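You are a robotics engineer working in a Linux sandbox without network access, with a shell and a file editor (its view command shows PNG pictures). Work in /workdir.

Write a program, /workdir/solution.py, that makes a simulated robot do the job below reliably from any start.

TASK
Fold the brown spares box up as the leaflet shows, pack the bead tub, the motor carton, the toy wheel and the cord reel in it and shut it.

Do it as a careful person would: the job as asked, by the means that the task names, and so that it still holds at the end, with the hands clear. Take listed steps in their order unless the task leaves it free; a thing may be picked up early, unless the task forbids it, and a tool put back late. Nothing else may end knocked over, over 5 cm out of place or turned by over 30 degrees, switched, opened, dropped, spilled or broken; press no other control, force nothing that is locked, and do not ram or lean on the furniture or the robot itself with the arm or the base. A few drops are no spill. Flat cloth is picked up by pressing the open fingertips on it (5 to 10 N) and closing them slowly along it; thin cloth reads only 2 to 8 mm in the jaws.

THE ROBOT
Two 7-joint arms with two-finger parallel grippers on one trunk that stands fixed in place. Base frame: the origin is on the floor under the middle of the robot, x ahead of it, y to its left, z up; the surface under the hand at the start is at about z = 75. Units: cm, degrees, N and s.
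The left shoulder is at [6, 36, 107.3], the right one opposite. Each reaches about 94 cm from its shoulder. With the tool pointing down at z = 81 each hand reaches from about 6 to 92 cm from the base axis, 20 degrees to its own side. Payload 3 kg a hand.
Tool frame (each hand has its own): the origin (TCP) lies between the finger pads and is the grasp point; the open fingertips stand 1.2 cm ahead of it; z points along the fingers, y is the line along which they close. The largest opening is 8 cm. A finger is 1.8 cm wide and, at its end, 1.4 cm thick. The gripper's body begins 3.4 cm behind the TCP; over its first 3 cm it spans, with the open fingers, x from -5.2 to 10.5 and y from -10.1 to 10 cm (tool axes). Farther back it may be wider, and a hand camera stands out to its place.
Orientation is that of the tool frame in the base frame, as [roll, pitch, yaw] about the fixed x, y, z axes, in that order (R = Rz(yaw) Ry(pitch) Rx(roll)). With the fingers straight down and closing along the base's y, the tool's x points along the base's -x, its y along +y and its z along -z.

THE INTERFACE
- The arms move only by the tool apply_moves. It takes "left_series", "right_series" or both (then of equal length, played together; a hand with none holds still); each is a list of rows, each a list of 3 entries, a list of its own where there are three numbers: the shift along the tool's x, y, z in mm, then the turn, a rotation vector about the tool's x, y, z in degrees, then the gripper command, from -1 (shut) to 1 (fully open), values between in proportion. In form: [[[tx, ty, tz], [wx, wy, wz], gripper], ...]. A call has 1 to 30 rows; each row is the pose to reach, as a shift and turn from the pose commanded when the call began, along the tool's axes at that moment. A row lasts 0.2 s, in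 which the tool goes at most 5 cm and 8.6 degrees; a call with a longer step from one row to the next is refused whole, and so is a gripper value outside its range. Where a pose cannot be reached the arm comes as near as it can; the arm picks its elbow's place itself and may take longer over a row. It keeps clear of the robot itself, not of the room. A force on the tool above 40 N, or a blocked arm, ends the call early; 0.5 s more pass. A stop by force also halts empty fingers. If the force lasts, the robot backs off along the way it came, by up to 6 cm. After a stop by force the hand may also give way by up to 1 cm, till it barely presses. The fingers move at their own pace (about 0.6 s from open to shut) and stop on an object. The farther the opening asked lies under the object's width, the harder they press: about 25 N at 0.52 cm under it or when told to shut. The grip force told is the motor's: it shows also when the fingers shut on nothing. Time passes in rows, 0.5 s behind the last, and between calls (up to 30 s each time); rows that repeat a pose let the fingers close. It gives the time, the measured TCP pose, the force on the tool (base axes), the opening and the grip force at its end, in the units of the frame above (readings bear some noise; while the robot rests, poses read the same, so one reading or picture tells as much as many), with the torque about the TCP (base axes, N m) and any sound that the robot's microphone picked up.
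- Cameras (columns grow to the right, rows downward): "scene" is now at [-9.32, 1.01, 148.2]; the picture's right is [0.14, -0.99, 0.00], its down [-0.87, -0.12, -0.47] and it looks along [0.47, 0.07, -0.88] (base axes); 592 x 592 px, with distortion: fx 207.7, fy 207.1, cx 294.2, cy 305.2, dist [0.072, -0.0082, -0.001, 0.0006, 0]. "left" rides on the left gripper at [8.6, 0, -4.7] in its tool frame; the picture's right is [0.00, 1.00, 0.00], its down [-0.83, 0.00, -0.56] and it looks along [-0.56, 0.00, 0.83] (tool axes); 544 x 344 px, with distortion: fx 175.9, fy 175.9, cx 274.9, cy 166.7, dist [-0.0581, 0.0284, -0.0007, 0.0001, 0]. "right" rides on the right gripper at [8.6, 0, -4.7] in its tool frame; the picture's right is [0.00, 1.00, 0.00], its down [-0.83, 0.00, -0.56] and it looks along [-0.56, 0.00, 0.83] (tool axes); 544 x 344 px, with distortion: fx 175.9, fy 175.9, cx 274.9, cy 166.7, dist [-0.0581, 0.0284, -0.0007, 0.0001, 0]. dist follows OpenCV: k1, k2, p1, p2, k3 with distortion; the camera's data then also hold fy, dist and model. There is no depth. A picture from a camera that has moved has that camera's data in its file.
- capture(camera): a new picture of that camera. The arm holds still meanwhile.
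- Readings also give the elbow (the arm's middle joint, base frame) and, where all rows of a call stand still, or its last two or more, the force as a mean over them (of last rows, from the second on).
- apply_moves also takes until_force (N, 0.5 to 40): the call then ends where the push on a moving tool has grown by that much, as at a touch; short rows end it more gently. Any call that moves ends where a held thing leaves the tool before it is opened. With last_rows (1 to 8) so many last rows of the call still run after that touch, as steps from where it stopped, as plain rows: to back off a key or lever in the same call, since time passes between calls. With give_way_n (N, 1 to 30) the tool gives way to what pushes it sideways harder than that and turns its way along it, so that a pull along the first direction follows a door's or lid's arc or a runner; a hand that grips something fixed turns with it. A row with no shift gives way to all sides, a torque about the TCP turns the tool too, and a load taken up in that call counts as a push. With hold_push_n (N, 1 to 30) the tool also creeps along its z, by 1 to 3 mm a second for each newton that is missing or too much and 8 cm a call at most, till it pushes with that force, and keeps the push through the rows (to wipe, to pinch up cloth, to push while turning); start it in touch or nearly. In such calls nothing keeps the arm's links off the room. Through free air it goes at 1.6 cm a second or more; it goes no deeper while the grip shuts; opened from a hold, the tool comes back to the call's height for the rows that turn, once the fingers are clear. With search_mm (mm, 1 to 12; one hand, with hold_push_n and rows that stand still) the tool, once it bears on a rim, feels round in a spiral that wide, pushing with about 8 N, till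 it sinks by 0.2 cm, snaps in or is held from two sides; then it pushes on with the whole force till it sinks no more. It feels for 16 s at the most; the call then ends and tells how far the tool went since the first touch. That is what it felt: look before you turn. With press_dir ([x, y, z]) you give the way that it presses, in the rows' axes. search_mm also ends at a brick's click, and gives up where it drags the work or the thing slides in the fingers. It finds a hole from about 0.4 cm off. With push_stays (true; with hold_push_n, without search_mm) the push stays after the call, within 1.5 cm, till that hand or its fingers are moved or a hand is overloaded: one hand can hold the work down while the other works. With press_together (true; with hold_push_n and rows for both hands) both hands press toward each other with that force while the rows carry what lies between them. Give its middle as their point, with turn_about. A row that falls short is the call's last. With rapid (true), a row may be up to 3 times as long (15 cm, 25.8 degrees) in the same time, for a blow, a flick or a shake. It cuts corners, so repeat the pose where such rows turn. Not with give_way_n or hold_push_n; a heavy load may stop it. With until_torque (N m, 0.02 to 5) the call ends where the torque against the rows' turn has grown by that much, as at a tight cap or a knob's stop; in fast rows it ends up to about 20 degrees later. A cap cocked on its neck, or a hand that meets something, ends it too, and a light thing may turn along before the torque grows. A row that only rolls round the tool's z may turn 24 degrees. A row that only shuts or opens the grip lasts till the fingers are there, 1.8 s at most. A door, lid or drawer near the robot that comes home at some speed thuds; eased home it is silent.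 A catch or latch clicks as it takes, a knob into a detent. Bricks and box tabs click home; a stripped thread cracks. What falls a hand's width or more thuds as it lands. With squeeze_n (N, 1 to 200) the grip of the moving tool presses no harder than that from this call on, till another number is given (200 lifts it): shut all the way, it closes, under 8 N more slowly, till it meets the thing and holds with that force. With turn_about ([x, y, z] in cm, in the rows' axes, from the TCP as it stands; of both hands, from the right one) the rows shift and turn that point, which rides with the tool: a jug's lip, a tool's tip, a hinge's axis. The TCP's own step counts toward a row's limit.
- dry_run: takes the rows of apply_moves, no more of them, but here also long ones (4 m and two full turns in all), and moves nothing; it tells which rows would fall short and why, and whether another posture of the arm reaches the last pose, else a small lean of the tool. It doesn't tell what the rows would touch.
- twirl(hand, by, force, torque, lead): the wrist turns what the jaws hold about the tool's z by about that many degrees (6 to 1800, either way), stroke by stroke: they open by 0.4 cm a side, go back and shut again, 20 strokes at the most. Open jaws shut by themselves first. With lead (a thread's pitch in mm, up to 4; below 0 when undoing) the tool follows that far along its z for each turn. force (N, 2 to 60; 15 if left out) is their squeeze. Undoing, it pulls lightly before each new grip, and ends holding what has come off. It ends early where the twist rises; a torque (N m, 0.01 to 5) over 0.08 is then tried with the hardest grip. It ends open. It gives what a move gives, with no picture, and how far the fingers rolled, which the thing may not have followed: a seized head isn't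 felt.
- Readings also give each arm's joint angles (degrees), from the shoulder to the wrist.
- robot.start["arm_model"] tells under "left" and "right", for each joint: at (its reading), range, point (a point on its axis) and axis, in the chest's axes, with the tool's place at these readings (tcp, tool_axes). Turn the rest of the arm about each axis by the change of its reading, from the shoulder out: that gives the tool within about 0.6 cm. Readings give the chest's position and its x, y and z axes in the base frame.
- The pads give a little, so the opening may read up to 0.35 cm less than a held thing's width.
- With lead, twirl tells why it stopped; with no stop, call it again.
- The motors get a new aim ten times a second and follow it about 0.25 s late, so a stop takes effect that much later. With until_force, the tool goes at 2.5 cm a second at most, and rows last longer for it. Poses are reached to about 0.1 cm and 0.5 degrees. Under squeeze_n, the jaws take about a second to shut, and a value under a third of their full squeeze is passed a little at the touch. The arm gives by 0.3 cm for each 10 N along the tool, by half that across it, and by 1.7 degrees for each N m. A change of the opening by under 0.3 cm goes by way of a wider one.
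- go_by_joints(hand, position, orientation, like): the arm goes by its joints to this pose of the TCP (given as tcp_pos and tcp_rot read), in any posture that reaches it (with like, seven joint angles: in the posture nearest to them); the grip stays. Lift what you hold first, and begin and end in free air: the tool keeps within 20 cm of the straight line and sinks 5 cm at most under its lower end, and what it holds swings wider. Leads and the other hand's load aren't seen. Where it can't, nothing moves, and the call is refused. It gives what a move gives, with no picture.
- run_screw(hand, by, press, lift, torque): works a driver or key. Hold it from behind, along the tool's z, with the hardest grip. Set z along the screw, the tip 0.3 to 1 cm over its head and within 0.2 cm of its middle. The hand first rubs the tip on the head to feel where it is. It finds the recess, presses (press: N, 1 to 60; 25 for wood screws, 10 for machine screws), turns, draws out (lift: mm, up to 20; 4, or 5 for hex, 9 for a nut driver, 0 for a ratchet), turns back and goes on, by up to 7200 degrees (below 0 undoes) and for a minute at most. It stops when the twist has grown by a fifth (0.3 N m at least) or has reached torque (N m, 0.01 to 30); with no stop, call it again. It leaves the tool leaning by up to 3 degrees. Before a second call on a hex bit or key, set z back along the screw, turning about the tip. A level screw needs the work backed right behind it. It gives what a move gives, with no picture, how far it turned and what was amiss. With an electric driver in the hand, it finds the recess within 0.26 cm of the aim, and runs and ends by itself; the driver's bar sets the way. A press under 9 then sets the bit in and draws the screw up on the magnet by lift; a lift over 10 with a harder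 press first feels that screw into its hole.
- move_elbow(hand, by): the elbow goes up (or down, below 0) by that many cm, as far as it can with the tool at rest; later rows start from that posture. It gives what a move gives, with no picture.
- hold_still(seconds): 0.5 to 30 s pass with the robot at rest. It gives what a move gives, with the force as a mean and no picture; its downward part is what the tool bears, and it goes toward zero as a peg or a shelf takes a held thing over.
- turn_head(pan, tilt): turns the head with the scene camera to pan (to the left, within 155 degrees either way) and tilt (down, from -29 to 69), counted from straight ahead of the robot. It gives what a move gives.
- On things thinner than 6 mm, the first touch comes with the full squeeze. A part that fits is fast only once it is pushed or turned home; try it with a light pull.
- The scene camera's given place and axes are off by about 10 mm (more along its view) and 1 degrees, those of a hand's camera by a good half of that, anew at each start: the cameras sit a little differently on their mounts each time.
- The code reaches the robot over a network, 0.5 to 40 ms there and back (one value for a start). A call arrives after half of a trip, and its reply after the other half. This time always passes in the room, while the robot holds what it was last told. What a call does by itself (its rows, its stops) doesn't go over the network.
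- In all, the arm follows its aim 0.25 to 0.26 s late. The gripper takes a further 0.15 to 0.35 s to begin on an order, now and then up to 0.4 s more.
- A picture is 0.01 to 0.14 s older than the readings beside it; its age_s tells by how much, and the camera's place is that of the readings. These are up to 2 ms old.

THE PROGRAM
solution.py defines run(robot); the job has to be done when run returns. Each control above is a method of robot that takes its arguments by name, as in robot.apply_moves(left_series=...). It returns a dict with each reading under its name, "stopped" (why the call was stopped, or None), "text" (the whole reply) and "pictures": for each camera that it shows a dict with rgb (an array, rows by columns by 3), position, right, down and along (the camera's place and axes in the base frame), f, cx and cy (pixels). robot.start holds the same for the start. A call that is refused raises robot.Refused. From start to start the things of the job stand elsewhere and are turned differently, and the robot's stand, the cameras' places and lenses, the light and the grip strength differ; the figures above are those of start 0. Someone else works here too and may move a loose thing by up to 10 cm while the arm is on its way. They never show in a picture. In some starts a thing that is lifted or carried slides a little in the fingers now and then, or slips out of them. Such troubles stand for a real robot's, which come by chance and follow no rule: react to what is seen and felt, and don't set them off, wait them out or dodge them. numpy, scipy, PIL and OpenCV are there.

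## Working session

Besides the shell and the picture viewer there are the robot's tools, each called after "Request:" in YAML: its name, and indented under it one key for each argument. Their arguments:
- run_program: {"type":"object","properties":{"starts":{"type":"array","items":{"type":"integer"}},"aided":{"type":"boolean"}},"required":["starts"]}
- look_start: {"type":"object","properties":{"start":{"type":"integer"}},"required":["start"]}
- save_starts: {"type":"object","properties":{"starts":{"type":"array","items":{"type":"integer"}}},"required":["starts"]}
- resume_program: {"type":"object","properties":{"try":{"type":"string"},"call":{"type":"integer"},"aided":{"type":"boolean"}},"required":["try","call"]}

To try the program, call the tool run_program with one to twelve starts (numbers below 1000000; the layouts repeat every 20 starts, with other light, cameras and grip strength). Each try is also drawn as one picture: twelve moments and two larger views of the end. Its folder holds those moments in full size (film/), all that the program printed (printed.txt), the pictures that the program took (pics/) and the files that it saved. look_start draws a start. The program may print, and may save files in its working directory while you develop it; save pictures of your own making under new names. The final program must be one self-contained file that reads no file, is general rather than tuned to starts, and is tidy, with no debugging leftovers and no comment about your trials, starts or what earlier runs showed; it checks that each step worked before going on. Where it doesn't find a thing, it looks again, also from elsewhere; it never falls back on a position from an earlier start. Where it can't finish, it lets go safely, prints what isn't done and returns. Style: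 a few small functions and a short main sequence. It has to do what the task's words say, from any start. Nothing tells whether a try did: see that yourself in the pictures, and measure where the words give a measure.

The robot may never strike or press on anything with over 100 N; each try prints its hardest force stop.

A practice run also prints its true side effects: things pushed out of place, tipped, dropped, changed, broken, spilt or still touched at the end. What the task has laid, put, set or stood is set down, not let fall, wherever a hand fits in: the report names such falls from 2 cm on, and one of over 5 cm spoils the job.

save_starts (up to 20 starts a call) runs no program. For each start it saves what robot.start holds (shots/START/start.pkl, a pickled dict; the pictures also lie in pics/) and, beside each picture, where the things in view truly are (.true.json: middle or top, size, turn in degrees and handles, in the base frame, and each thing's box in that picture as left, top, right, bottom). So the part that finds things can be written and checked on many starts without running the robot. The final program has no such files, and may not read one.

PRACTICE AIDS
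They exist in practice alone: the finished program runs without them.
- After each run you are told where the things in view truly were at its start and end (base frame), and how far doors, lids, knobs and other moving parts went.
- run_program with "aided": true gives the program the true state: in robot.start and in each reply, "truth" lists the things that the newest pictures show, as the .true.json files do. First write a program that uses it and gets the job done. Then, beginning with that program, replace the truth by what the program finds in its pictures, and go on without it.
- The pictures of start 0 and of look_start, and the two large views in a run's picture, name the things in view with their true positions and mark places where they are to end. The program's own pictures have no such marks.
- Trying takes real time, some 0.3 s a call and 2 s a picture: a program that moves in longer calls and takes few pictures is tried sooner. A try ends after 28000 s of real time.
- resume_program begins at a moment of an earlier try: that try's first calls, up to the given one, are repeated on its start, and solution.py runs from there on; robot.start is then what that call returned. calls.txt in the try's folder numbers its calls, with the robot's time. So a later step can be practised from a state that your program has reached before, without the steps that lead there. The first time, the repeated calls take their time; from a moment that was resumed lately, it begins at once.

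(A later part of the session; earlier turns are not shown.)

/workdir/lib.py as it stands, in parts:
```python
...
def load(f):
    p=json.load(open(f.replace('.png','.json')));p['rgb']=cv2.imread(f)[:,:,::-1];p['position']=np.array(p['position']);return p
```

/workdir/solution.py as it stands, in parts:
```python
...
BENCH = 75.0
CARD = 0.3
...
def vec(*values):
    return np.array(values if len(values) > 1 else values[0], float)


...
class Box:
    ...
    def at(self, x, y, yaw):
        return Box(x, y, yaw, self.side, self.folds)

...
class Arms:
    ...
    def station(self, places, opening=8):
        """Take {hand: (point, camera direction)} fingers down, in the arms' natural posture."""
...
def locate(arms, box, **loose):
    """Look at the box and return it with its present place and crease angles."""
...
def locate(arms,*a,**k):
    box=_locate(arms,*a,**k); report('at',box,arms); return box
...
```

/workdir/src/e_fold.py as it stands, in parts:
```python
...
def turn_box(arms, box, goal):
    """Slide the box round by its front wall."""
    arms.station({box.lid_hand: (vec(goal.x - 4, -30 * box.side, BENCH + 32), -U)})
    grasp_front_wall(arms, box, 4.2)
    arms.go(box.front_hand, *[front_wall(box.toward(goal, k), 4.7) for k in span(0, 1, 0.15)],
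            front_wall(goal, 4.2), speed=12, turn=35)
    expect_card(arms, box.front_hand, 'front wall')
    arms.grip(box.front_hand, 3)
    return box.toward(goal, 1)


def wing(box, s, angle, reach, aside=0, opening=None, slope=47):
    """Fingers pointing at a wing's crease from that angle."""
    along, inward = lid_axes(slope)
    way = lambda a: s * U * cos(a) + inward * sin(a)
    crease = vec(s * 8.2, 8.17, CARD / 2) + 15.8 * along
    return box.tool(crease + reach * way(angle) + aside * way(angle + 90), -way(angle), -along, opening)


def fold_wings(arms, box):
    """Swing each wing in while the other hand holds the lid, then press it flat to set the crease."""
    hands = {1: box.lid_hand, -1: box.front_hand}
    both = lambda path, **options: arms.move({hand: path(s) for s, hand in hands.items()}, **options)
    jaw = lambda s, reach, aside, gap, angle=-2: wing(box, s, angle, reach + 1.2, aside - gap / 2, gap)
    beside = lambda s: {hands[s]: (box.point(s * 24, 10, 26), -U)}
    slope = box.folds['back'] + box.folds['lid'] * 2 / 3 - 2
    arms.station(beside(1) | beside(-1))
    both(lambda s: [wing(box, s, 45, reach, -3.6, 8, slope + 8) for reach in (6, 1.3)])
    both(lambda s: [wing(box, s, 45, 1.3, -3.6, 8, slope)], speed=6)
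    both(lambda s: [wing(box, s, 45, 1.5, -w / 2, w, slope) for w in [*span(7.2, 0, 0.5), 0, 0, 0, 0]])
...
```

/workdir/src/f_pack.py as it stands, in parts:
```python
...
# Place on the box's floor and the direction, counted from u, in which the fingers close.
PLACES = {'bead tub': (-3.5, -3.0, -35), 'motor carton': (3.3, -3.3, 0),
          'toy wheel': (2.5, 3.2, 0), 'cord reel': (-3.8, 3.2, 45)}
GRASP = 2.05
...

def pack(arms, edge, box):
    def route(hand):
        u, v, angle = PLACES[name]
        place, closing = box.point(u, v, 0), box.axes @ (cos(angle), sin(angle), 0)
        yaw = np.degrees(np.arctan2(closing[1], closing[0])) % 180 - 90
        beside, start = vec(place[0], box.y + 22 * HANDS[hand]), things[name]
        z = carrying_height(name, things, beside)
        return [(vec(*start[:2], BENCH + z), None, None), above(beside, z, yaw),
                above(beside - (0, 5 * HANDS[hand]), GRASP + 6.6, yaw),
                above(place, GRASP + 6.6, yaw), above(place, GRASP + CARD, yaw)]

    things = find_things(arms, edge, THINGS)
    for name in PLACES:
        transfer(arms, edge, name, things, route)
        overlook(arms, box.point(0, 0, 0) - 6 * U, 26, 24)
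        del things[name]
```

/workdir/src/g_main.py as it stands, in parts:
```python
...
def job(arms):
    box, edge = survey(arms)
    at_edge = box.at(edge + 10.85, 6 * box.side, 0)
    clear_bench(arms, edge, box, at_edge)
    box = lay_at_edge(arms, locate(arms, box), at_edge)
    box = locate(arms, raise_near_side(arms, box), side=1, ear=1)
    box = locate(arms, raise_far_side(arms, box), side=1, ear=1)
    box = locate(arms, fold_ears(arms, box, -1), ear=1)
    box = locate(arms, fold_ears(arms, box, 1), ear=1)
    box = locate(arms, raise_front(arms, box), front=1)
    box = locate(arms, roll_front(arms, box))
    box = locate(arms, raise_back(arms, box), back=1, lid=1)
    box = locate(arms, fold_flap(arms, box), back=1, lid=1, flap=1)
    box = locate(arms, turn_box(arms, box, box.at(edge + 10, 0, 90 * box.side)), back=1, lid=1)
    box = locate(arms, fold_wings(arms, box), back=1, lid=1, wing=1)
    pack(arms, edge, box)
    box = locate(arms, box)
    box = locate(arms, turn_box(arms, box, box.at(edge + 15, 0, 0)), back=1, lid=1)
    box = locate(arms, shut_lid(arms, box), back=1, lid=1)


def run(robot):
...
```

```bash
cd /workdir && cat build.py rest.py dbg.py lg.sh; cat kin.py k1.py
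```

```text
# build.py [final | quiet | RUN CALL 'job body']
import sys,glob
src=''.join(open(f).read() for f in sorted(glob.glob('/workdir/src/*.py')))
a=sys.argv[1:]
if a[:1]!=['final']:
    src+=open('/workdir/dbg.py').read()
    if a[:1]==['quiet']: src+='VERBOSE=False\n'
    elif a:
        log=open(glob.glob(f'/workdir/runs/{a[0]}*/**/log.txt',recursive=True)[0]).read().split('\n')
        st=[l.split() for l in log if l.startswith('@@') and int(l.split()[1])<=int(a[1])][-1]
        src+=f"STATE={st[2]!r}; CALL={a[1]}\ndef job(arms):\n    box,edge=restore(arms)\n"+''.join('    '+l+'\n' for l in a[2].split('\n'))
open('/workdir/solution.py','w').write(src); compile(src,'s','exec')
# rest.py RUN CALL FROM [TO]: resume with the job's lines from the one containing FROM
import sys,subprocess
L=[l[4:] for l in open('/workdir/src/g_main.py').read().split('def job(arms):\n')[1].split('\n\n')[0].split('\n')]
i=[k for k,l in enumerate(L) if sys.argv[3] in l][0]; j=[k for k,l in enumerate(L) if sys.argv[4] in l and k>=i][0]+1 if len(sys.argv)>4 else None
subprocess.run(['python3','/workdir/build.py',sys.argv[1],sys.argv[2],'\n'.join(L[i:j])])

# ======== debugging wrapper (not part of the final program)
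import sys, time, pickle, base64
np.set_printoptions(precision=1,suppress=True,linewidth=220)
SHORT={'left side':'LS','right side':'RS','left front ear':'LFE','right front ear':'RFE','left back ear':'LBE','right back ear':'RBE','front wall':'FW','wall top':'WT','inner wall':'IW','back wall':'BW','lid':'LID','left lid wing':'LW','right lid wing':'RW','lid flap':'FL'}
class Log:
    def __init__(s,robot): s.r=robot; s.start=robot.start; s.Refused=robot.Refused; s.n=0; s.T={}; s.box=None; s.last={}; s.shown={}; s.take(robot.start)
    def take(s,r):
        s.last={**s.last,**r}
        for t in r.get('truth',[]) or []: s.T[t['name'].replace('brown spares box ','')]=t
    def state(s):
        out={}
        for n,t in s.T.items():
            if n in SHORT: out[SHORT[n]]=f"{t['now']:.0f}"
            elif n=='brown spares box': out['box']=f"{t['centre']},{t['yaw']:.0f},{t['tilt']}".replace(' ','')
            elif n in THINGS: out[n.split()[1]]=f"{t['centre']},{t['tilt']}".replace(' ','')
        new=' '.join(f'{k}={v}' for k,v in sorted(out.items()) if s.shown.get(k)!=v and not (v.lstrip('-').isdigit() and k in s.shown and abs(int(v)-int(s.shown[k]))<2))
        for kv in new.split(): s.shown[kv.split('=')[0]]=kv.split('=')[1]
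        return new
    def __getattr__(s,name):
        def call(**kw):
            f=sys._getframe(1)
            while f.f_code.co_name in ('move','go','shift','grip','wait','look','rise','<lambda>','<listcomp>','hold_down'): f=f.f_back
            r=getattr(s.r,name)(**kw); s.n+=1; s.take(r); L=s.last
            hands=[h for h in HANDS if h+'_series' in kw or kw.get('hand')==h]
            info=' '.join(f"{h[0].upper()}{(s.box.local(vec(L[h+'_tcp_pos'])) if s.box else vec(L[h+'_tcp_pos']))}f{np.linalg.norm(L[h+'_ft_force']):.0f}w{L[h+'_width']:.2f}" for h in hands)
            heard=r['text'].partition('heard:')[2].partition('\n')[0]
            line=f"{s.n} {f.f_code.co_name}:{f.f_lineno} {name[:3]} {' '.join(info.split())} {s.state()} {'HEARD'+heard if heard else ''} {'STOP '+r['stopped'][:110] if r.get('stopped') else ''}"
            if JOINTS: line+=' '+' '.join(str(np.round(L[h+'_joint angles']).astype(int).tolist()).replace(' ','') for h in hands)
            s.lines.append(line)
            if ('STOP' in line and 'as was asked' not in line and not ('left the tool' in line and 'set_down' not in line)) or (heard and 'click' not in heard): print(line)
            return r
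        return call
    lines=[]
JOINTS=True
_fit,_locate,_survey,_spot=fit,locate,survey,spot
def fit(*a,**k):
    r=_fit(*a,**k); LOG.share=r[1]; return r
def report(tag,box,arms):
    t=LOG.T.get('brown spares box'); LOG.box=box
    err=vec(box.x-t['centre'][0],box.y-t['centre'][1],(box.yaw-t['yaw']+90)%180-90) if t else ''
    m={'FW':'front','WT':'top','IW':'inner','BW':'back','LID':'lid','FL':'flap'}
    for c,s in (('R',box.side),('L',-box.side)): m|={c+'S':('side',s),c+'W':('wing',s),c+'FE':('ear',s,-1),c+'BE':('ear',s,1)}
    tr={SHORT[n]:t['now'] for n,t in LOG.T.items() if n in SHORT}
    ch=' '.join(f"{k}{box.folds[v]:.0f}"+(f"/{tr[k]:.0f}" if k in tr else '') for k,v in m.items() if (k in tr and abs(tr[k]-box.folds[v])>5) or abs(box.folds[v]-LOG.__dict__.get('prev',{}).get(v,0))>8)
    LOG.prev=box.folds
    line=f"{LOG.n} {tag} {vec(box.x,box.y,box.yaw)} e{err} sh{LOG.share:.2f} {ch}"; LOG.lines.append('## '+line)
    if VERBOSE: print(line)
    LOG.lines.append('@@ %d '%LOG.n+base64.b64encode(pickle.dumps((box.x,box.y,box.yaw,box.side,box.folds,arms.tints,arms.mounts,LOG.edge))).decode())
def locate(arms,*a,**k):
    box=_locate(arms,*a,**k); report('at',box,arms); return box
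def survey(arms):
    r=_survey(arms); LOG.edge=r[1]; report(f'edge {r[1]:.1f}',r[0],arms); return r
def spot(views,name,*a,**k):
    p=_spot(views,name,*a,**k); t=LOG.T.get(name)
    LOG.lines.append(f"## spot {name} {p} err {np.array2string(vec(*(p[:2]-t['centre'][:2]),(p[2]-t['yaw']+90)%180-90),precision=2) if t and p is not None else ''}"); return p
_Stuck_init=Stuck.__init__
def _init(s,m): _Stuck_init(s,m); LOG.lines.append('!! '+m); print(LOG.n,'!!',m)
Stuck.__init__=_init
_arr=Arms.check_arrival
def check_arrival(self,hand,exact):
    want=self.aim[hand]
    try: _arr(self,hand,exact)
    except Stuck:
        print('  short',want[0]-self.aim[hand][0],np.degrees(Rotation.from_matrix(want[1].T@self.aim[hand][1]).magnitude()).round(),LOG.lines[-2],[l for l in self.readings['text'].split('\n') if not l.startswith(('left','right','chest','head','t:'))])
        LOG.r.apply_moves(**{hand+'_series':[[[0,0,0],[0,0,0],self.aim[hand][2]/4-1]]}) if 0 else 0
        print('  ',LOG.r.dry_run(**{hand+'_series':[[[0,0,0],[0,0,0],1],[[0,0,.1],[0,0,0],1]]})['text'],LOG.r.dry_run(**{hand+'_series':[self.relative(hand,want)]})['text'],self.readings['left_elbow'],self.readings['right_elbow']); raise
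Arms.check_arrival=check_arrival
_run=run
def restore(arms):
    x,y,yaw,side,folds,arms.tints,arms.mounts,LOG.edge=pickle.loads(base64.b64decode(STATE)); LOG.box=Box(x,y,yaw,side,folds); LOG.prev=folds; LOG.n=CALL
    return LOG.box,LOG.edge
def run(robot):
    global LOG
    LOG=Log(robot)
    try: _run(LOG)
    finally: open('log.txt','w').write('\n'.join(LOG.lines)+'\n')
VERBOSE=True
#!/bin/bash
# lg.sh RUN [from [to]] : the log without the looking calls
grep -v '^@@' /workdir/runs/$1*/log.txt | grep -v " overlook:\| station:" | awk -v a=${2:-0} -v b=${3:-9999} '{n=($1=="##"||$1=="!!")?n:$1} n>=a&&n<=b' | sed 's/ app / /; s/STOP stopped in/STOP/; s/the force on the tool changed by as.*/touch/; s/  */ /g' | cut -c1-${W:-210}
exec(''.join(open(f'/workdir/src/{f}.py').read() for f in ('a_head','b_vision','c_things','d_arms','e_fold','f_pack')))
import pickle
np.set_printoptions(precision=0,suppress=True,linewidth=220)
S=pickle.load(open('/workdir/shots/0/start.pkl','rb')); AM=S['arm_model']; CH=vec(S['chest position'])
def fk(h,q):
    m=AM[h]; R=np.eye(3); t=CH.copy(); ax=[];pt=[]
    for i in range(7):
        a=vec(m['axis'][i]); a/=np.linalg.norm(a); p=vec(m['point'][i]); ax.append(R@a); pt.append(R@p+t)
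        Q=rot(a,q[i]-m['at'][i]); t=t+R@(p-Q@p); R=R@Q
    P=R@vec(m['tcp'])+t; A=R@vec(m['tool_axes']).T
    J=np.array([np.r_[np.cross(a,P-p)/30,a] for a,p in zip(ax,pt)]).T
    return P,A,J,pt
def ik(h,q,P,A,n=30):
    q=vec(q); rg=vec(AM[h]['range'])
    for _ in range(n):
        p,a,J,_=fk(h,q); e=np.r_[(P-p)/30,Rotation.from_matrix(A@a.T).as_rotvec()]
        if np.linalg.norm(e)<1e-3: break
        e*=min(1,.3/np.linalg.norm(e))
        q=np.clip(q+np.degrees(J.T@np.linalg.solve(J@J.T+1e-4*np.eye(6),e)),rg[:,0]+2,rg[:,1]-2)
    return q,np.linalg.norm(e)
if __name__=='__main__':
    for h in HANDS: print(h,AM[h]['range']); print(fk(h,S[h+'_joint angles'])[:2])
    # swing from the logged posture
    box=Box(35.4,-.3,90,1); q=[6,22,18,131,122,30,-111]
    for a in list(span(45,112,10))+list(span(112,45,20)):
        q,e=ik('right',q,*wing(box,1,a,1.6,slope=35)[:2]); print(round(a),q,round(e,3),fk('right',q)[3][3])
from kin import *
def swivels(h,P,A):
    """postures along the self-motion, from the canonical one"""
    out=[]
    for q1,q3 in ((-60,70),(-30,40),(0,0),(30,-15),(60,-40),(100,-60)):
        for q5,q7 in ((120,-110),(60,-50),(0,0),(-60,60),(120,70),(-120,-120),(60,100)):
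            q,e=ik(h,[q1,20,q3,130,q5,40,q7],P,A,80)
            if e<2e-3 and all(abs(q-o).max()>25 for o in out): out.append(q)
    return out
def sim(h,q,path):
    rg=vec(AM[h]['range']); worst=99; mv=0;Q=[]
    for P,A in path:
        q2,e=ik(h,q,P,A); mv=max(mv,abs(q2-q).max()); q=q2; Q.append(q)
        worst=min(worst,(q-rg[:,0]).min(),(rg[:,1]-q).min()) if e<3e-3 else -1
        if worst<0: break
    return worst,mv,Q
if __name__=='__main__':
  for name,box in (('away35',Box(35,0,90,1)),('away55',Box(55,0,90,1)),('toward42',Box(42,0,-90,1)),('toward62',Box(62,0,-90,1))):
    for slope in (35,47):
      for cam in (1,-1):
        s=1 if name[0]=='a' else -1
        W=lambda a,r=1.6: (lambda w:(w[0],w[1]@np.diag([cam,cam,1])))(wing(box,s,a,r,slope=slope))
        path=[W(a) for a in list(span(45,112))+list(span(112,-2))]; n=len(span(45,112))
        res=[]
        for q in swivels('right',*path[0]):
            w,mv,Q=sim('right',q,path); res.append((w,mv,q,Q[min(n,len(Q))-1],Q[-1],fk('right',q)[3][3]))
        res.sort(key=lambda r:-r[0]+r[1])
        print(name,slope,cam,len(res),sum(r[0]>5 for r in res))
        for r in res[:3]: print('    ',round(r[0]),round(r[1]),*r[2:])
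```

```bash
cd /workdir && ls runs | tail -20; ls runs/064* ; cat poses.json | head -c 3000; echo; cat edges.json
```

```text
050_start19
051_start19
052_start19
053_start19
054_start19
055_start19
056_start19
057_start19
058_start24
058_start29
058_start31
058_start33
058_start37
058_start38
059_start39
060_start39
061_start39
062_start39
063_start39
064_start39
calls.txt
film
film.png
log.txt
pics
printed.txt
solution.py
{"0": [47.1, 7.1, -147.2071828142427], "1": [58.5, 2.8, -167.4191288980784], "2": [46.9, 4.8, -170.2216753179908], "3": [51.9, 2.8, -167.5363011031788], "4": [57.9, -7.1, 162.17294114691674], "5": [49.7, -3.9, -161.6789591373711], "6": [54.5, -4.3, 1.4410992921221393], "7": [66.9, 10.7, 150.91040967719485], "8": [50.3, -0.7, -161.92895737446676], "9": [54.7, -4.1, -18.814385524340995], "10": [58.1, 2.8, -171.2082346115182], "11": [55.9, -7.4, -18.29159020753886], "12": [49.7, 8.2, 175.06669702990928], "13": [64.6, 3.9, -164.4501958302984], "14": [53.2, 8.8, 133.79140756797315], "15": [56.1, -0.8, -12.086378051112037], "16": [63.4, 2.2, 167.4191288980784], "17": [45.9, 17.2, 168.9964591482505], "18": [62.2, 15.9, 131.85317707396536], "19": [43.0, 5.1, 178.43886624428248]}
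{"0": [-0.008196285189126268, 30.94187223888293], "1": [-0.005594055374593005, 42.74783794788266], "2": [0.011975680784754215, 25.58047820977872], "3": [-0.0018882602545970866, 34.85048090523331], "4": [-0.011771792019238168, 40.43658182471982], "5": [0.018546706860161633, 35.75910341991195], "6": [-0.009603841536614399, 37.13839615846331], "7": [-0.008323089175655033, 43.34022139988768], "8": [-0.011285193482731598, 34.73346069157871], "9": [-0.006521879367809689, 41.2985506934737], "10": [0.015546928156893647, 32.97573344006397], "11": [0.006975364401560022, 36.594731677273565], "12": [-0.015760961810466455, 28.699578500707183], "13": [0.017671068427370536, 43.59767106842724], "14": [-0.02016864002423545, 36.48025296003629], "15": [-0.006799519807922985, 34.549200480192006], "16": [0.022290516206482126, 43.35429051620635], "17": [0.010330298796309992, 32.80959393902571], "18": [-0.00787280822294309, 44.085436156763485], "19": [0.00640816326530615, 24.871428571428538]}
```

View /workdir/runs/064_start39/film.png

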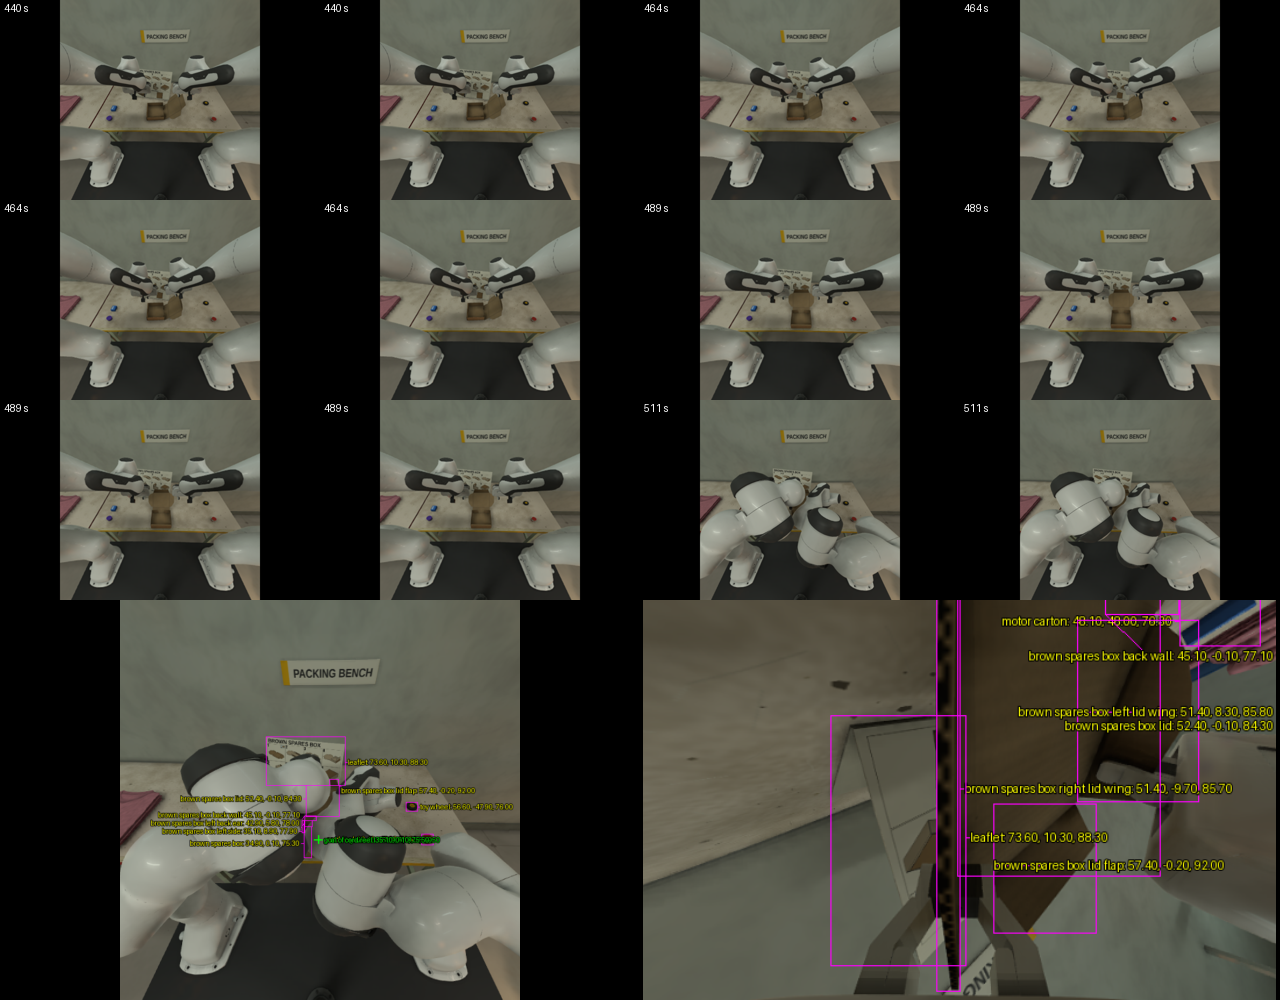

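```bash
cd /workdir && ./lg.sh 064 | tail -40; cat shots/0/pics/*scene.true.json | python3 -c "
import json,sys
d=json.load(sys.stdin)
for t in (d if isinstance(d,list) else d['things']): print({k:v for k,v in t.items() if k not in ('box',)})" | cut -c1-260
```

```text
224 grasp_front_wall:711 L[-0. -7.7 3.5]f1w3.50 BW=41 FL=1 FW=90 IW=102 LBE=89 LID=8 LS=89 LW=1 RBE=88 RFE=90 RS=89 RW=1 WT=77 box=[44.0,5.4,75.1],-177,0 carton=[48.1,48.0,76.3],0 reel=[36.4,-47.9,76.3],0 tub=[
225 grasp_front_wall:712 L[-0. -7.7 3.5]f1w0.92 box=[44.0,5.2,75.2],-177,0 [14,20,14,146,-18,15,48]
226 fold_flap:750 R[ 0.1 24.2 18.2]f1w7.97 [9,-6,16,148,-8,41,28]
227 fold_flap:751 R[ 0.2 28.8 12.8]f1w7.97 LID=6 [9,-1,9,154,23,26,-7]
228 fold_flap:752 R[-0. 25.4 13.7]f6w0.58 FL=31 IW=104 LID=14 box=[44.0,5.3,75.2],-177,0 [11,-1,11,153,23,27,-2]
229 fold_flap:754 R[ 0. 23.7 13. ]f2w0.24 FL=105 box=[44.0,5.2,75.2],-177,0 [26,20,15,128,-45,80,67]
230 fold_flap:755 R[ 0. 24.3 14.5]f3w0.25 FL=52 LID=10 box=[44.0,5.3,75.2],-177,0 [12,-1,12,150,-5,32,25]
231 fold_flap:756 R[ 0. 21.6 17.1]f2w0.25 box=[43.9,5.3,75.2],-177,0 [14,-1,16,144,-16,44,39]
232 fold_flap:757 L[ 0. -7.7 3.5]f1w3.01 R[ 0. 21.6 17. ]f0w2.96 LID=8 WT=75 box=[44.0,5.1,75.1],-177,0 [14,20,14,147,-18,15,48] [14,-1,16,144,-16,44,38]
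233 fold_flap:758 R[ 0. 19.9 24.3]f1w2.96 [15,-8,17,139,-10,56,35]
## 239 at [44. 5.1 2.8] e[-0. -0. -0.2] sh0.99 FL52/52
242 grasp_front_wall:711 L[-0.1 -7.9 4.3]f1w3.53 [12,18,16,147,-17,16,47]
243 grasp_front_wall:712 L[-0.1 -7.8 4.3]f1w0.90 IW=106 box=[44.0,5.1,75.2],-177,0 [12,18,16,147,-17,16,47]
244 turn_box:766 L[16.7 4.4 4.3]f2w0.90 box=[35.4,-0.3,75.2],-90,0 [107,22,-39,148,45,19,116]
245 turn_box:769 L[16.7 4.4 4.3]f1w3.01 WT=73 box=[35.4,-0.2,75.1],-90,0 [106,22,-39,148,45,20,116]
## 251 at [35.4 -0.3 90.1] e[ 0. -0.1 0.1] sh0.78 WT80/73 IW100/106
255 fold_wings:789 L[-11.6 19.7 11. ]f1w7.98 R[11.6 19.7 11.2]f0w7.98 [42,19,-20,139,138,47,-126] [48,20,-27,139,137,49,-124]
256 fold_wings:790 L[-11.7 21. 9.4]f0w7.98 R[11.7 21. 9.4]f0w7.98 BW=37 [40,23,-20,134,130,45,-114] [47,24,-26,135,129,47,-112]
257 fold_wings:791 L[-9.7 19.3 11.3]f7w0.40 R[ 9.6 19.3 11.3]f8w0.68 BW=35 LW=44 RW=28 box=[35.1,0.0,75.4],-92,2 [43,19,-18,136,132,41,-114] [49,20,-25,137,132,43,-112]
258 fold_wings:794 L[-9.6 18.1 12.4]f6w0.40 R[ 9.7 18.2 12.4]f5w0.67 BW=40 box=[35.0,-0.2,75.4],-92,1 [44,16,-19,139,139,42,-123] [50,17,-26,140,138,45,-121]
259 fold_wings:796 R[ 9.4 18. 12.6]f6w0.26 LID=6 LW=46 RW=49 box=[34.9,-0.1,75.3],-91,1 [110,66,-76,146,153,68,-79]
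260 fold_wings:796 L[-8.6 17.6 12.7]f5w0.24 LW=84 box=[34.9,0.1,75.3],-91,1 [100,42,-60,126,164,6,-108]
!! the left arm did not reach its pose
{'name': 'brown spares box', 'centre': [47.1, 7.1, 75.1], 'size': [17.3, 16.3, 0.3], 'yaw': -147.0, 'tilt': 0, 'foot_top_z': [75.0, 75.3]}
{'name': 'bead tub', 'centre': [51.7, 43.5, 76.3], 'size': [4.6, 4.6, 2.6], 'yaw': 126.0, 'tilt': 0, 'foot_top_z': [75.0, 77.6]}
{'name': 'brown spares box inside', 'top': [47.2, 6.9, 75.3], 'size': [14.6, 12.6], 'yaw': -147.0}
{'name': 'motor carton', 'centre': [50.9, 32.9, 76.3], 'size': [5.6, 4.0, 2.6], 'yaw': -175.0, 'tilt': 0, 'foot_top_z': [75.0, 77.6]}
{'name': 'toy wheel', 'centre': [58.0, -34.1, 76.0], 'size': [5.4, 5.4, 2.0], 'yaw': 43.0, 'tilt': 0, 'foot_top_z': [75.0, 77.0]}
{'name': 'cord reel', 'centre': [36.0, -24.1, 76.3], 'size': [3.8, 3.8, 2.6], 'yaw': 169.0, 'tilt': 0, 'foot_top_z': [75.0, 77.6]}
{'name': 'brown spares box right lid wing', 'centre': [50.1, -16.5, 75.1], 'handles': [[49.4, -18.4, 75.1]], 'moves': 'turns', 'axis': [-0.54, 0.84, 0.0], 'pivot': [51.6, -15.1, 75.1], 'now': 0.0, 'shut_open': [90.0, 0.0]}
{'name': 'brown spares box inner wall', 'centre': [38.0, 21.2, 75.1], 'handles': [[37.1, 22.7, 75.1]], 'moves': 'turns', 'axis': [0.84, 0.54, 0.0], 'pivot': [39.5, 19.0, 75.1], 'now': -0.0, 'shut_open': [90.0, 0.0]}
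{'name': 'brown spares box left front ear', 'centre': [50.8, 22.3, 75.1], 'handles': [[48.7, 23.6, 75.1]], 'moves': 'turns', 'axis': [0.84, 0.54, 0.0], 'pivot': [52.4, 19.8, 75.1], 'now': -0.0, 'shut_open': [90.0, 0.0]}
{'name': 'brown spares box lid', 'centre': [58.5, -10.7, 75.1], 'moves': 'turns', 'axis': [-0.84, -0.54, 0.0], 'pivot': [54.4, -4.2, 75.1], 'now': 0.0, 'shut_open': [90.0, 0.0]}
{'name': 'brown spares box wall top', 'centre': [39.6, 18.7, 75.1], 'moves': 'turns', 'axis': [0.84, 0.54, 0.0], 'pivot': [39.8, 18.4, 75.1], 'now': -0.0, 'shut_open': [90.0, 0.0]}
{'name': 'brown spares box front wall', 'centre': [41.2, 16.2, 75.1], 'moves': 'turns', 'axis': [0.84, 0.54, 0.0], 'pivot': [42.7, 14.0, 75.1], 'now': -0.0, 'shut_open': [90.0, 0.0]}
{'name': 'brown spares box lid flap', 'centre': [63.9, -19.0, 75.1], 'handles': [[64.7, -20.2, 75.1]], 'moves': 'turns', 'axis': [-0.84, -0.54, 0.0], 'pivot': [62.7, -17.1, 75.1], 'now': 0.0, 'shut_open': [90.0, 0.0]}
{'name': 'brown spares box right back ear', 'centre': [43.4, -8.1, 75.1], 'handles': [[45.0, -9.7, 75.1]], 'moves': 'turns', 'axis': [-0.84, -0.54, 0.0], 'pivot': [41.8, -5.6, 75.1], 'now': 0.0, 'shut_open': [90.0, 0.0]}
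{'name': 'brown spares box back wall', 'centre': [53.0, -2.0, 75.1], 'moves': 'turns', 'axis': [-0.84, -0.54, 0.0], 'pivot': [51.5, 0.2, 75.1], 'now': -0.0, 'shut_open': [90.0, 0.0]}
{'name': 'brown spares box left lid wing', 'centre': [67.3, -5.4, 75.1], 'handles': [[69.4, -5.6, 75.1]], 'moves': 'turns', 'axis': [0.54, -0.84, 0.0], 'pivot': [65.4, -6.2, 75.1], 'now': 0.0, 'shut_open': [90.0, 0.0]}
```

```bash
cd /workdir && python3 - <<'E'
import re
p='src/e_fold.py'; s=open(p).read()
s=s.replace("-way(angle), -along, opening)","-way(angle), along, opening)")
s=s.replace("crease = vec(s * 8.2, 8.17, CARD / 2) + 15.8 * along","crease = vec(s * 8.2, 8.17, CARD / 2) + 15 * along")
s=s.replace("hands = {1: box.lid_hand, -1: box.front_hand}","hands = {1: box.front_hand, -1: box.lid_hand}")
s=s.replace("arms.station({box.lid_hand: (vec(goal.x - 4, -30 * box.side, BENCH + 32), -U)})","arms.station({box.lid_hand: (vec(goal.x - 4, -30 * box.side, BENCH + 32), -U)})")
open(p,'w').write(s)
p='src/g_main.py'; s=open(p).read()
s=s.replace("box.at(edge + 10, 0, 90 * box.side)","box.at(max(edge + 11, 50), 0, -90 * box.side)")
s=s.replace("""    pack(arms, edge, box)
    box = locate(arms, box)
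    box = locate(arms, turn_box(arms, box, box.at(edge + 15, 0, 0)), back=1, lid=1)
""","""    box = locate(arms, turn_box(arms, box, box.at(edge + 15, 0, 0)), back=1, lid=1)
    pack(arms, edge, box)
    box = locate(arms, box)
""")
open(p,'w').write(s)
p='src/f_pack.py'; s=open(p).read()
s=s.replace("""PLACES = {'bead tub': (-3.5, -3.0, -35), 'motor carton': (3.3, -3.3, 0),
          'toy wheel': (2.5, 3.2, 0), 'cord reel': (-3.8, 3.2, 45)}""","""PLACES = {'motor carton': (3.4, -2.8, 90), 'toy wheel': (-3.4, -2.7, 45),
          'bead tub': (-3.6, 3.3, -45), 'cord reel': (3.6, 3.3, 45)}""")
open(p,'w').write(s)
E
python3 rest.py 064 239 "turn_box(arms, box, box.at(max" "fold_wings"; tail -5 solution.py | cut -c1-150
```

```text
STATE='gASVrwMAAAAAAAAojBZudW1weS5fY29yZS5tdWx0aWFycmF5lIwGc2NhbGFylJOUjAVudW1weZSMBWR0eXBllJOUjAJmOJSJiIeUUpQoSwOMATyUTk5OSv////9K/////0sAdJRiQwiqYdl
def job(arms):
    box,edge=restore(arms)
    box = locate(arms, turn_box(arms, box, box.at(max(edge + 11, 50), 0, -90 * box.side)), back=1, lid=1)
    box = locate(arms, fold_wings(arms, box), back=1, lid=1, wing=1)
```

Request:
resume_program:
  try: "064_start39"
  call: 239
  aided: true

```text
start 39: the program ran to its end; ended at 555 s after 42 calls; force stops 0; side effects: none; picture: runs/065_start39/film.png
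truly, at the start (base frame, cm): brown spares box middle [43.0, 5.1, 75.1], turned 178.0 degrees; bead tub middle [36.4, 36.9, 76.3], turned -175.0 degrees; brown spares box inside top [43.0, 4.9, 75.3], turned 178.0 degrees; motor carton middle [49.3, 29.8, 76.3], turned 25.0 degrees; toy wheel middle [61.5, -30.0, 76.0], turned -68.0 degrees; cord reel middle [35.8, -35.2, 76.3], turned -31.0 degrees; brown spares box left lid wing middle [52.6, -16.7, 75.1], turned to 0.0 degrees (shut 90.0, open 0.0); brown spares box left back ear middle [54.0, -6.0, 75.1], turned to 0.0 degrees (shut 90.0, open 0.0); brown spares box lid middle [42.4, -16.1, 75.1], turned to 0.0 degrees (shut 90.0, open 0.0); brown spares box inner wall middle [43.4, 21.8, 75.1], turned to -0.0 degrees (shut 90.0, open 0.0); brown spares box wall top middle [43.3, 18.9, 75.1], turned to -0.0 degrees (shut 90.0, open 0.0); brown spares box back wall middle [42.7, -5.8, 75.1], turned to -0.0 degrees (shut 90.0, open 0.0); brown spares box left front ear middle [54.5, 15.5, 75.1], turned to -0.0 degrees (shut 90.0, open 0.0); brown spares box front wall middle [43.3, 15.9, 75.1], turned to -0.0 degrees (shut 90.0, open 0.0); brown spares box lid flap middle [42.1, -25.9, 75.1], turned to 0.0 degrees (shut 90.0, open 0.0); brown spares box left side middle [54.3, 4.8, 75.1], turned to -0.0 degrees (shut 90.0, open 0.0)
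truly, at the end (base frame, cm): brown spares box middle [50.3, 0.2, 75.1], turned 89.0 degrees; bead tub middle [36.3, 48.0, 76.3], turned -175.0 degrees; brown spares box inside top [50.2, 0.2, 75.3], turned 89.0 degrees; motor carton middle [48.1, 48.0, 76.3], turned 0.0 degrees; toy wheel middle [56.6, -47.9, 76.0], turned -68.0 degrees; cord reel middle [36.4, -47.9, 76.3], turned -30.0 degrees; brown spares box right lid wing middle [34.0, 8.1, 85.6], turned to 103.5 degrees (shut 90.0, open 0.0); brown spares box left lid wing middle [33.8, -7.7, 85.6], turned to 94.7 degrees (shut 90.0, open 0.0); brown spares box lid flap middle [27.7, 0.4, 91.6], turned to 52.0 degrees (shut 90.0, open 0.0); brown spares box right back ear middle [42.5, 6.1, 77.9], turned to 87.6 degrees (shut 90.0, open 0.0); brown spares box lid middle [32.7, 0.4, 84.0], turned to 6.6 degrees (shut 90.0, open 0.0); brown spares box right side middle [50.4, 8.9, 77.8], turned to 88.8 degrees (shut 90.0, open 0.0); brown spares box left back ear middle [42.4, -5.5, 77.9], turned to 88.4 degrees (shut 90.0, open 0.0); brown spares box left side middle [50.3, -8.5, 77.8], turned to 88.7 degrees (shut 90.0, open 0.0); brown spares box back wall middle [40.1, 0.3, 76.8], turned to 39.0 degrees (shut 90.0, open 0.0); brown spares box wall top middle [58.2, 0.1, 80.6], turned to 73.1 degrees (shut 90.0, open 0.0)
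truly, parts that move: brown spares box left lid wing turns from 90 (shut) to 0 (open) degrees: 0 at the start, 0 to 172 on the way, 94.7 at the end; brown spares box left back ear turns from 90 (shut) to 0 (open) degrees: 0 at the start, 0 to 89 on the way, 88.4 at the end; brown spares box lid turns from 90 (shut) to 0 (open) degrees: 0 at the start, 0 to 13.7 on the way, 6.6 at the end; brown spares box inner wall turns from 90 (shut) to 0 (open) degrees: -0 at the start, -0 to 106 on the way, 105.7 at the end; brown spares box wall top turns from 90 (shut) to 0 (open) degrees: -0 at the start, -0 to 77.1 on the way, 73.1 at the end; brown spares box back wall turns from 90 (shut) to 0 (open) degrees: -0 at the start, -0 to 41.5 on the way, 39 at the end; brown spares box left front ear turns from 90 (shut) to 0 (open) degrees: -0 at the start, -0 to -0 on the way, -0 at the end; brown spares box front wall turns from 90 (shut) to 0 (open) degrees: -0 at the start, -0 to 90.1 on the way, 89.7 at the end
251 at [ 50.   -0.1 -89.9] e[ 0.2 -0.   0.1] sh0.94 WT80/73 IW100/106
281 at [ 50.4   0.1 -90.6] e[ 0.1 -0.1  0.4] sh0.97 WT80/73 IW100/106 RW104/104 LW94/95
```

```bash
cd /workdir && ./lg.sh 065 | tail -32
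```

```text
242 grasp_front_wall:711 L[-0. -7.9 4.3]f1w3.53 LBE=89 RBE=88 [12,18,16,147,-18,16,47]
243 grasp_front_wall:712 L[-0. -7.9 4.3]f1w0.91 IW=106 box=[43.9,5.1,75.2],-177,0 [12,18,16,147,-17,16,47]
244 turn_box:766 L[-13.4 5.9 4.3]f4w0.91 box=[49.8,-0.1,75.2],90,0 [6,44,31,106,-34,40,-34]
245 turn_box:769 L[-13.4 5.8 4.2]f1w3.00 WT=73 box=[49.8,-0.1,75.1],90,0 [6,44,30,106,-34,39,-34]
## 251 at [ 50. -0.1 -89.9] e[ 0.2 -0. 0.1] sh0.94 WT80/73 IW100/106
255 fold_wings:789 L[11.6 19.4 10.2]f1w8.00 R[-11.7 19.4 10.3]f1w7.93 [32,11,-11,152,68,70,-16] [30,11,-10,152,66,70,-16]
256 fold_wings:790 L[11.6 20.7 8.6]f0w8.00 R[-11.8 20.7 8.7]f0w7.93 BW=36 [34,10,-10,156,74,62,-24] [32,10,-9,156,72,62,-24]
257 fold_wings:791 L[ 9.4 18.9 10.6]f7w0.45 R[-9.5 18.8 10.7]f6w0.45 BW=34 LID=6 LW=37 RW=41 box=[50.2,0.0,75.3],91,1 [34,8,-9,153,73,62,-19] [32,8,-8,153,72,63,-19]
258 fold_wings:794 L[ 9.4 17.6 11.9]f3w0.48 R[-9.5 17.4 12. ]f3w0.44 BW=40 box=[50.4,0.1,75.4],91,1 [32,10,-10,150,68,69,-12] [31,10,-9,149,67,70,-12]
259 fold_wings:796 L[ 9.3 17.5 11.9]f3w0.24 BW=42 RW=52 box=[50.2,0.2,75.4],92,1 [33,10,-9,148,64,68,-8]
260 fold_wings:796 R[-9.4 17.5 12. ]f4w0.26 LW=50 box=[50.1,0.0,75.3],91,1 [33,10,-9,148,63,68,-8]
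261 fold_wings:798 L[13.5 13.8 15.3]f1w3.37 LW=48 box=[50.0,0.2,75.3],92,1 [29,7,-13,145,54,75,-5]
264 fold_wings:800 L[14.3 19.8 9.9]f1w4.17 [23,27,-18,162,97,100,-49]
265 fold_wings:801 L[ 7. 18.2 11.3]f4w3.58 RW=134 box=[50.0,0.1,75.3],92,1 [28,23,-9,160,112,96,-44]
266 fold_wings:803 L[ 7. 18.3 11.2]f3w0.52 BW=40 LW=50 RW=172 box=[50.2,-0.1,75.4],90,1 [28,23,-9,160,112,96,-44]
267 fold_wings:798 R[-13.5 13.9 15.5]f1w3.35 LW=48 box=[50.1,-0.3,75.4],90,1 [28,6,-14,145,54,75,-5]
270 fold_wings:800 R[-14.3 19.7 10. ]f1w4.17 [22,27,-18,161,96,100,-49]
271 fold_wings:801 R[-7. 18.1 11.3]f3w3.66 LW=135 box=[50.1,-0.2,75.4],90,2 [28,23,-9,159,110,96,-44]
272 fold_wings:803 R[-7. 18.4 11.2]f3w0.56 LW=172 box=[50.2,0.0,75.4],91,1 [28,23,-9,160,111,96,-44]
273 fold_wings:806 L[ 7. 16.8 12.5]f0w6.50 R[-7. 16.7 12.6]f1w6.53 LW=95 RW=104 box=[50.3,0.2,75.1],89,0 [28,21,-9,159,111,94,-41] [27,20,-10,159,109,94,-41]
274 fold_wings:808 L[14.5 17. 12.5]f1w6.50 R[-14.4 17.1 12.4]f1w6.53 [23,21,-19,161,96,98,-43] [22,21,-19,160,95,98,-43]
275 fold_wings:809 L[18.4 17.1 16.3]f2w6.50 R[-18.4 17.1 16.2]f1w6.53 [19,11,-25,164,87,96,-38] [18,11,-25,164,86,96,-38]
## 281 at [ 50.4 0.1 -90.6] e[ 0.1 -0.1 0.4] sh0.97 WT80/73 IW100/106 RW104/104 LW94/95
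```

```bash
cd /workdir && python3 rest.py 065 281 "box.at(edge + 15"
```

```text
(no output)
```

Request:
resume_program:
  try: "065_start39"
  call: 281
  aided: true

```text
start 39: the program ran to its end; ended at 673 s after 82 calls; force stops 1, the hardest at 40 N; side effects: spare cord is still touched; picture: runs/066_start39/film.png
truly, at the start (base frame, cm): brown spares box middle [43.0, 5.1, 75.1], turned 178.0 degrees; bead tub middle [36.4, 36.9, 76.3], turned -175.0 degrees; brown spares box inside top [43.0, 4.9, 75.3], turned 178.0 degrees; motor carton middle [49.3, 29.8, 76.3], turned 25.0 degrees; toy wheel middle [61.5, -30.0, 76.0], turned -68.0 degrees; cord reel middle [35.8, -35.2, 76.3], turned -31.0 degrees; brown spares box left lid wing middle [52.6, -16.7, 75.1], turned to 0.0 degrees (shut 90.0, open 0.0); brown spares box left back ear middle [54.0, -6.0, 75.1], turned to 0.0 degrees (shut 90.0, open 0.0); brown spares box lid middle [42.4, -16.1, 75.1], turned to 0.0 degrees (shut 90.0, open 0.0); brown spares box inner wall middle [43.4, 21.8, 75.1], turned to -0.0 degrees (shut 90.0, open 0.0); brown spares box wall top middle [43.3, 18.9, 75.1], turned to -0.0 degrees (shut 90.0, open 0.0); brown spares box back wall middle [42.7, -5.8, 75.1], turned to -0.0 degrees (shut 90.0, open 0.0); brown spares box left front ear middle [54.5, 15.5, 75.1], turned to -0.0 degrees (shut 90.0, open 0.0); brown spares box front wall middle [43.3, 15.9, 75.1], turned to -0.0 degrees (shut 90.0, open 0.0); brown spares box lid flap middle [42.1, -25.9, 75.1], turned to 0.0 degrees (shut 90.0, open 0.0); brown spares box left side middle [54.3, 4.8, 75.1], turned to -0.0 degrees (shut 90.0, open 0.0)
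truly, at the end (base frame, cm): brown spares box middle [31.8, -7.7, 75.1], turned 126.0 degrees; bead tub middle [44.1, -3.2, 76.3], turned -131.0 degrees; brown spares box inside top [31.7, -7.8, 75.3], turned 126.0 degrees; motor carton middle [31.1, -4.1, 76.6], turned -53.0 degrees; toy wheel middle [30.0, -26.1, 76.0], turned -148.0 degrees; cord reel middle [36.6, -3.0, 82.1], turned -76.0 degrees; brown spares box inner wall middle [39.0, -2.5, 80.3], turned to 78.6 degrees (shut 90.0, open 0.0); brown spares box wall top middle [41.1, -1.0, 79.6], turned to 42.8 degrees (shut 90.0, open 0.0); brown spares box front wall middle [39.8, -1.9, 77.2], turned to 51.4 degrees (shut 90.0, open 0.0); brown spares box right front ear middle [34.9, 1.5, 77.8], turned to 88.8 degrees (shut 90.0, open 0.0); brown spares box right side middle [26.8, -0.7, 77.8], turned to 90.0 degrees (shut 90.0, open 0.0); brown spares box left side middle [36.9, -14.7, 77.8], turned to 89.8 degrees (shut 90.0, open 0.0); brown spares box right back ear middle [22.0, -7.8, 77.8], turned to 87.4 degrees (shut 90.0, open 0.0); brown spares box left back ear middle [28.8, -17.0, 77.8], turned to 88.1 degrees (shut 90.0, open 0.0); brown spares box back wall middle [23.5, -13.8, 76.8], turned to 37.1 degrees (shut 90.0, open 0.0); brown spares box right lid wing middle [13.7, -11.3, 85.4], turned to 103.2 degrees (shut 90.0, open 0.0)
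truly, parts that move: brown spares box left lid wing turns from 90 (shut) to 0 (open) degrees: 0 at the start, 0 to 172 on the way, 94.5 at the end; brown spares box left back ear turns from 90 (shut) to 0 (open) degrees: 0 at the start, 0 to 88.8 on the way, 88.1 at the end; brown spares box lid turns from 90 (shut) to 0 (open) degrees: 0 at the start, 0 to 10.2 on the way, 6.8 at the end; brown spares box inner wall turns from 90 (shut) to 0 (open) degrees: -0 at the start, -0 to 107.2 on the way, 78.6 at the end; brown spares box wall top turns from 90 (shut) to 0 (open) degrees: -0 at the start, -0 to 74.9 on the way, 42.8 at the end; brown spares box back wall turns from 90 (shut) to 0 (open) degrees: -0 at the start, -0 to 57.4 on the way, 37.1 at the end; brown spares box left front ear turns from 90 (shut) to 0 (open) degrees: -0 at the start, -0 to 86.6 on the way, 86.6 at the end; brown spares box front wall turns from 90 (shut) to 0 (open) degrees: -0 at the start, -0 to 90.1 on the way, 51.4 at the end
293 at [40.4  0.  -0.4] e[ 0.1  0.  -0.4] sh0.94 WT80/72 IW100/107
363 set_down:920 app R[3.7 3.1 7.8]f3w3.63 BW=37 IW=79 LS=90 RFE=89 RS=90 box=[31.8,-7.7,75.1],126,0 carton=[31.1,-4.1,76.6],0 reel=[36.6,-3.0,82.1],0 tub=[44.1,-3.2,76.3],0  STOP stopped in row 25 (right hand): the force on the tool passed its limit at 40 N (the readings are from after th [79,14,-29,146,19,22,79]
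363 !! a hand met something
Not done: a hand met something
```

```bash
cd /workdir && ./lg.sh 066 | tail -62
```

```text
284 grasp_front_wall:711 L[ 0. -7.9 4.1]f1w3.48 FW=90 [18,40,18,106,-20,36,-44]
285 grasp_front_wall:712 L[ 0. -7.9 4.2]f1w0.88 box=[50.5,0.2,75.2],89,0 [17,40,18,106,-20,36,-44]
286 turn_box:766 L[ 7.6 10.1 4.2]f1w0.88 box=[40.3,0.0,75.2],180,0 [36,18,2,147,-2,16,40]
287 turn_box:769 L[ 7.6 10.1 4.2]f2w3.02 box=[40.3,0.0,75.1],180,0 [37,18,2,147,-3,15,41]
## 293 at [40.4 0. -0.4] e[ 0.1 0. -0.4] sh0.94 WT80/72 IW100/107
## spot bead tub [36. 47.5 45. ] err [-0.34 -0.54 40. ]
## spot motor carton [47.3 47.3 0. ] err [-0.77 -0.72 0. ]
## spot toy wheel [34.9 7.7 0. ] err [-21.72 55.58 68. ]
## spot cord reel [ 36.5 -47.7 45. ] err [ 0.05 0.23 75. ]
300 pick_up:895 L[ 11.3 -23.9 37. ]f1w8.01 [25,-57,2,157,1,80,26]
301 pick_up:896 L[-12.3 -47.4 16.1]f1w8.01 [14,5,-27,140,4,36,-17]
302 pick_up:897 cap 
## spot motor carton [48.2 48. 0. ] err [ 0.13 -0.05 0. ]
303 pick_up:904 L[ -7.2 -48.1 5. ]f1w6.19 [7,17,-19,148,20,17,-31]
304 pick_up:905 L[ -7.3 -48.1 2.2]f1w6.19 [3,22,-14,146,25,13,-34]
305 pick_up:906 L[ -7.3 -48.1 2.2]f1w3.92 [4,22,-15,146,25,13,-34]
306 set_down:920 L[ 3.4 -2.9 3.3]f1w3.92 carton=[37.0,2.9,77.4],0 [63,21,-13,144,18,16,33]
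307 set_down:923 L[ 3.4 -2.9 2.5]f1w3.92 box=[40.4,0.0,75.1],180,0 carton=[37.0,2.9,76.6],0 STOP row 4 (left hand): touch
308 set_down:924 L[ 3.4 -2.9 2.5]f1w4.95 box=[40.3,0.6,75.1],179,0 carton=[37.0,3.3,76.6],0 [62,23,-12,144,19,15,33]
309 set_down:925 L[ 3.5 -3.1 9.3]f1w4.95 [68,11,-19,147,9,24,40]
316 pick_up:895 L[ 6.2 -24. 26. ]f1w7.99 [21,-40,2,165,2,56,21]
317 pick_up:896 L[-0.4 -7.7 16.1]f1w7.99 [25,-1,14,147,0,34,39]
318 pick_up:897 cap 
## spot toy wheel None err 
## spot toy wheel [ 56.1 -47.4 135. ] err [-0.54 0.49 23. ]
325 pick_up:895 R[10.8 24. 37. ]f1w8.00 [25,-56,2,157,2,79,25]
326 pick_up:896 R[-21.9 47.2 16.1]f1w8.00 [10,18,-22,122,10,42,-18]
327 pick_up:897 cap 
## spot toy wheel [ 56.6 -47.9 90. ] err [ 0.03 0. -22. ]
328 pick_up:904 R[-16.5 47.8 5.1]f2w7.64 [7,26,-18,132,19,25,-27]
329 pick_up:905 R[-16.6 47.9 2.2]f1w7.64 [5,30,-16,131,22,22,-29]
330 pick_up:906 R[-16.6 47.8 2.2]f1w4.99 [5,30,-16,131,22,22,-29]
331 set_down:920 R[-3.5 -2.9 3.3]f2w4.99 BW=52 FL=65 LID=10 box=[38.1,26.2,75.1],-180,0 carton=[34.8,28.6,76.6],0 wheel=[43.9,2.9,77.1],0 [67,31,-19,126,24,26,74]
332 set_down:923 R[-3.4 -2.8 2.2]f1w4.99 BW=47 FL=75 box=[38.1,27.2,75.1],180,0 carton=[34.9,29.6,76.6],0 wheel=[43.8,2.8,76.0],0 STOP row 4 (right hand): touch
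333 set_down:924 R[-3.4 -2.8 2.2]f1w6.29 [66,33,-18,126,25,24,74]
334 set_down:925 R[-3.5 -2.7 9. ]f1w6.29 BW=57 FL=53 [70,23,-24,129,18,31,78]
341 pick_up:895 L[ 6.2 -23.9 26. ]f1w7.99 [21,-41,2,165,2,55,21]
342 pick_up:896 L[ -0.9 -47.6 16. ]f1w7.99 [3,-13,-23,160,-9,32,-12]
343 pick_up:897 cap 
## spot bead tub [36.4 47.9 0. ] err [ 0.08 -0.12 -5. ]
344 pick_up:904 L[ 4.7 -47.9 4.9]f1w6.80 [3,6,-20,168,20,7,-36]
345 pick_up:905 L[ 4.5 -48. 2. ]f0w6.80 [-10,14,-3,164,34,2,-47]
346 pick_up:906 L[ 4.5 -48. 2. ]f1w4.36 [-10,14,-3,164,34,2,-47]
347 set_down:920 L[-3.5 3.3 3.3]f0w4.36 FW=56 IW=70 LS=85 RS=87 WT=43 box=[34.0,-11.6,75.2],130,0 carton=[32.9,-7.9,76.6],0 tub=[43.9,-3.2,77.6],0 wheel=[30.1,-26.1,76.0],0 [68,32,-20,126,24,26,74]
348 set_down:923 L[-3.5 3.4 2.2]f1w4.36 FW=52 box=[34.0,-11.6,75.2],131,0 tub=[44.0,-3.3,76.5],0 wheel=[30.0,-26.1,76.0],0 [69,34,-20,125,26,26,72]
349 set_down:924 L[-3.5 3.3 2.2]f1w5.44 tub=[44.0,-3.3,76.3],0 [69,34,-20,125,26,26,72]
350 set_down:925 L[-3.5 3.3 9. ]f1w5.44 [73,24,-26,127,20,32,77]
357 pick_up:895 R[ 5.8 24. 26. ]f0w7.95 [21,-41,2,165,2,55,21]
358 pick_up:896 R[-2.1 47.5 16.1]f1w7.95 RFE=87 [4,-12,-23,159,-8,33,-12]
359 pick_up:897 cap 
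## spot cord reel [ 36.5 -48. 0. ] err [ 0.05 -0.07 30. ]
360 pick_up:904 R[ 3.6 48.1 5. ]f2w6.00 [3,6,-20,167,16,7,-33]
361 pick_up:905 R[ 3.5 48. 2.1]f1w6.00 [-8,14,-5,164,33,2,-46]
362 pick_up:906 R[ 3.5 48. 2.1]f1w3.62 reel=[36.4,-48.0,76.3],0 [-9,14,-4,164,33,2,-46]
363 set_down:920 R[3.7 3.1 7.8]f3w3.63 BW=37 IW=79 LS=90 RFE=89 RS=90 box=[31.8,-7.7,75.1],126,0 carton=[31.1,-4.1,76.6],0 reel=[36.6,-3.0,82.1],0 tub=[44.1,-3.2,76.3],0 STOP row 25 (right hand): the force on t
!! a hand met something
```

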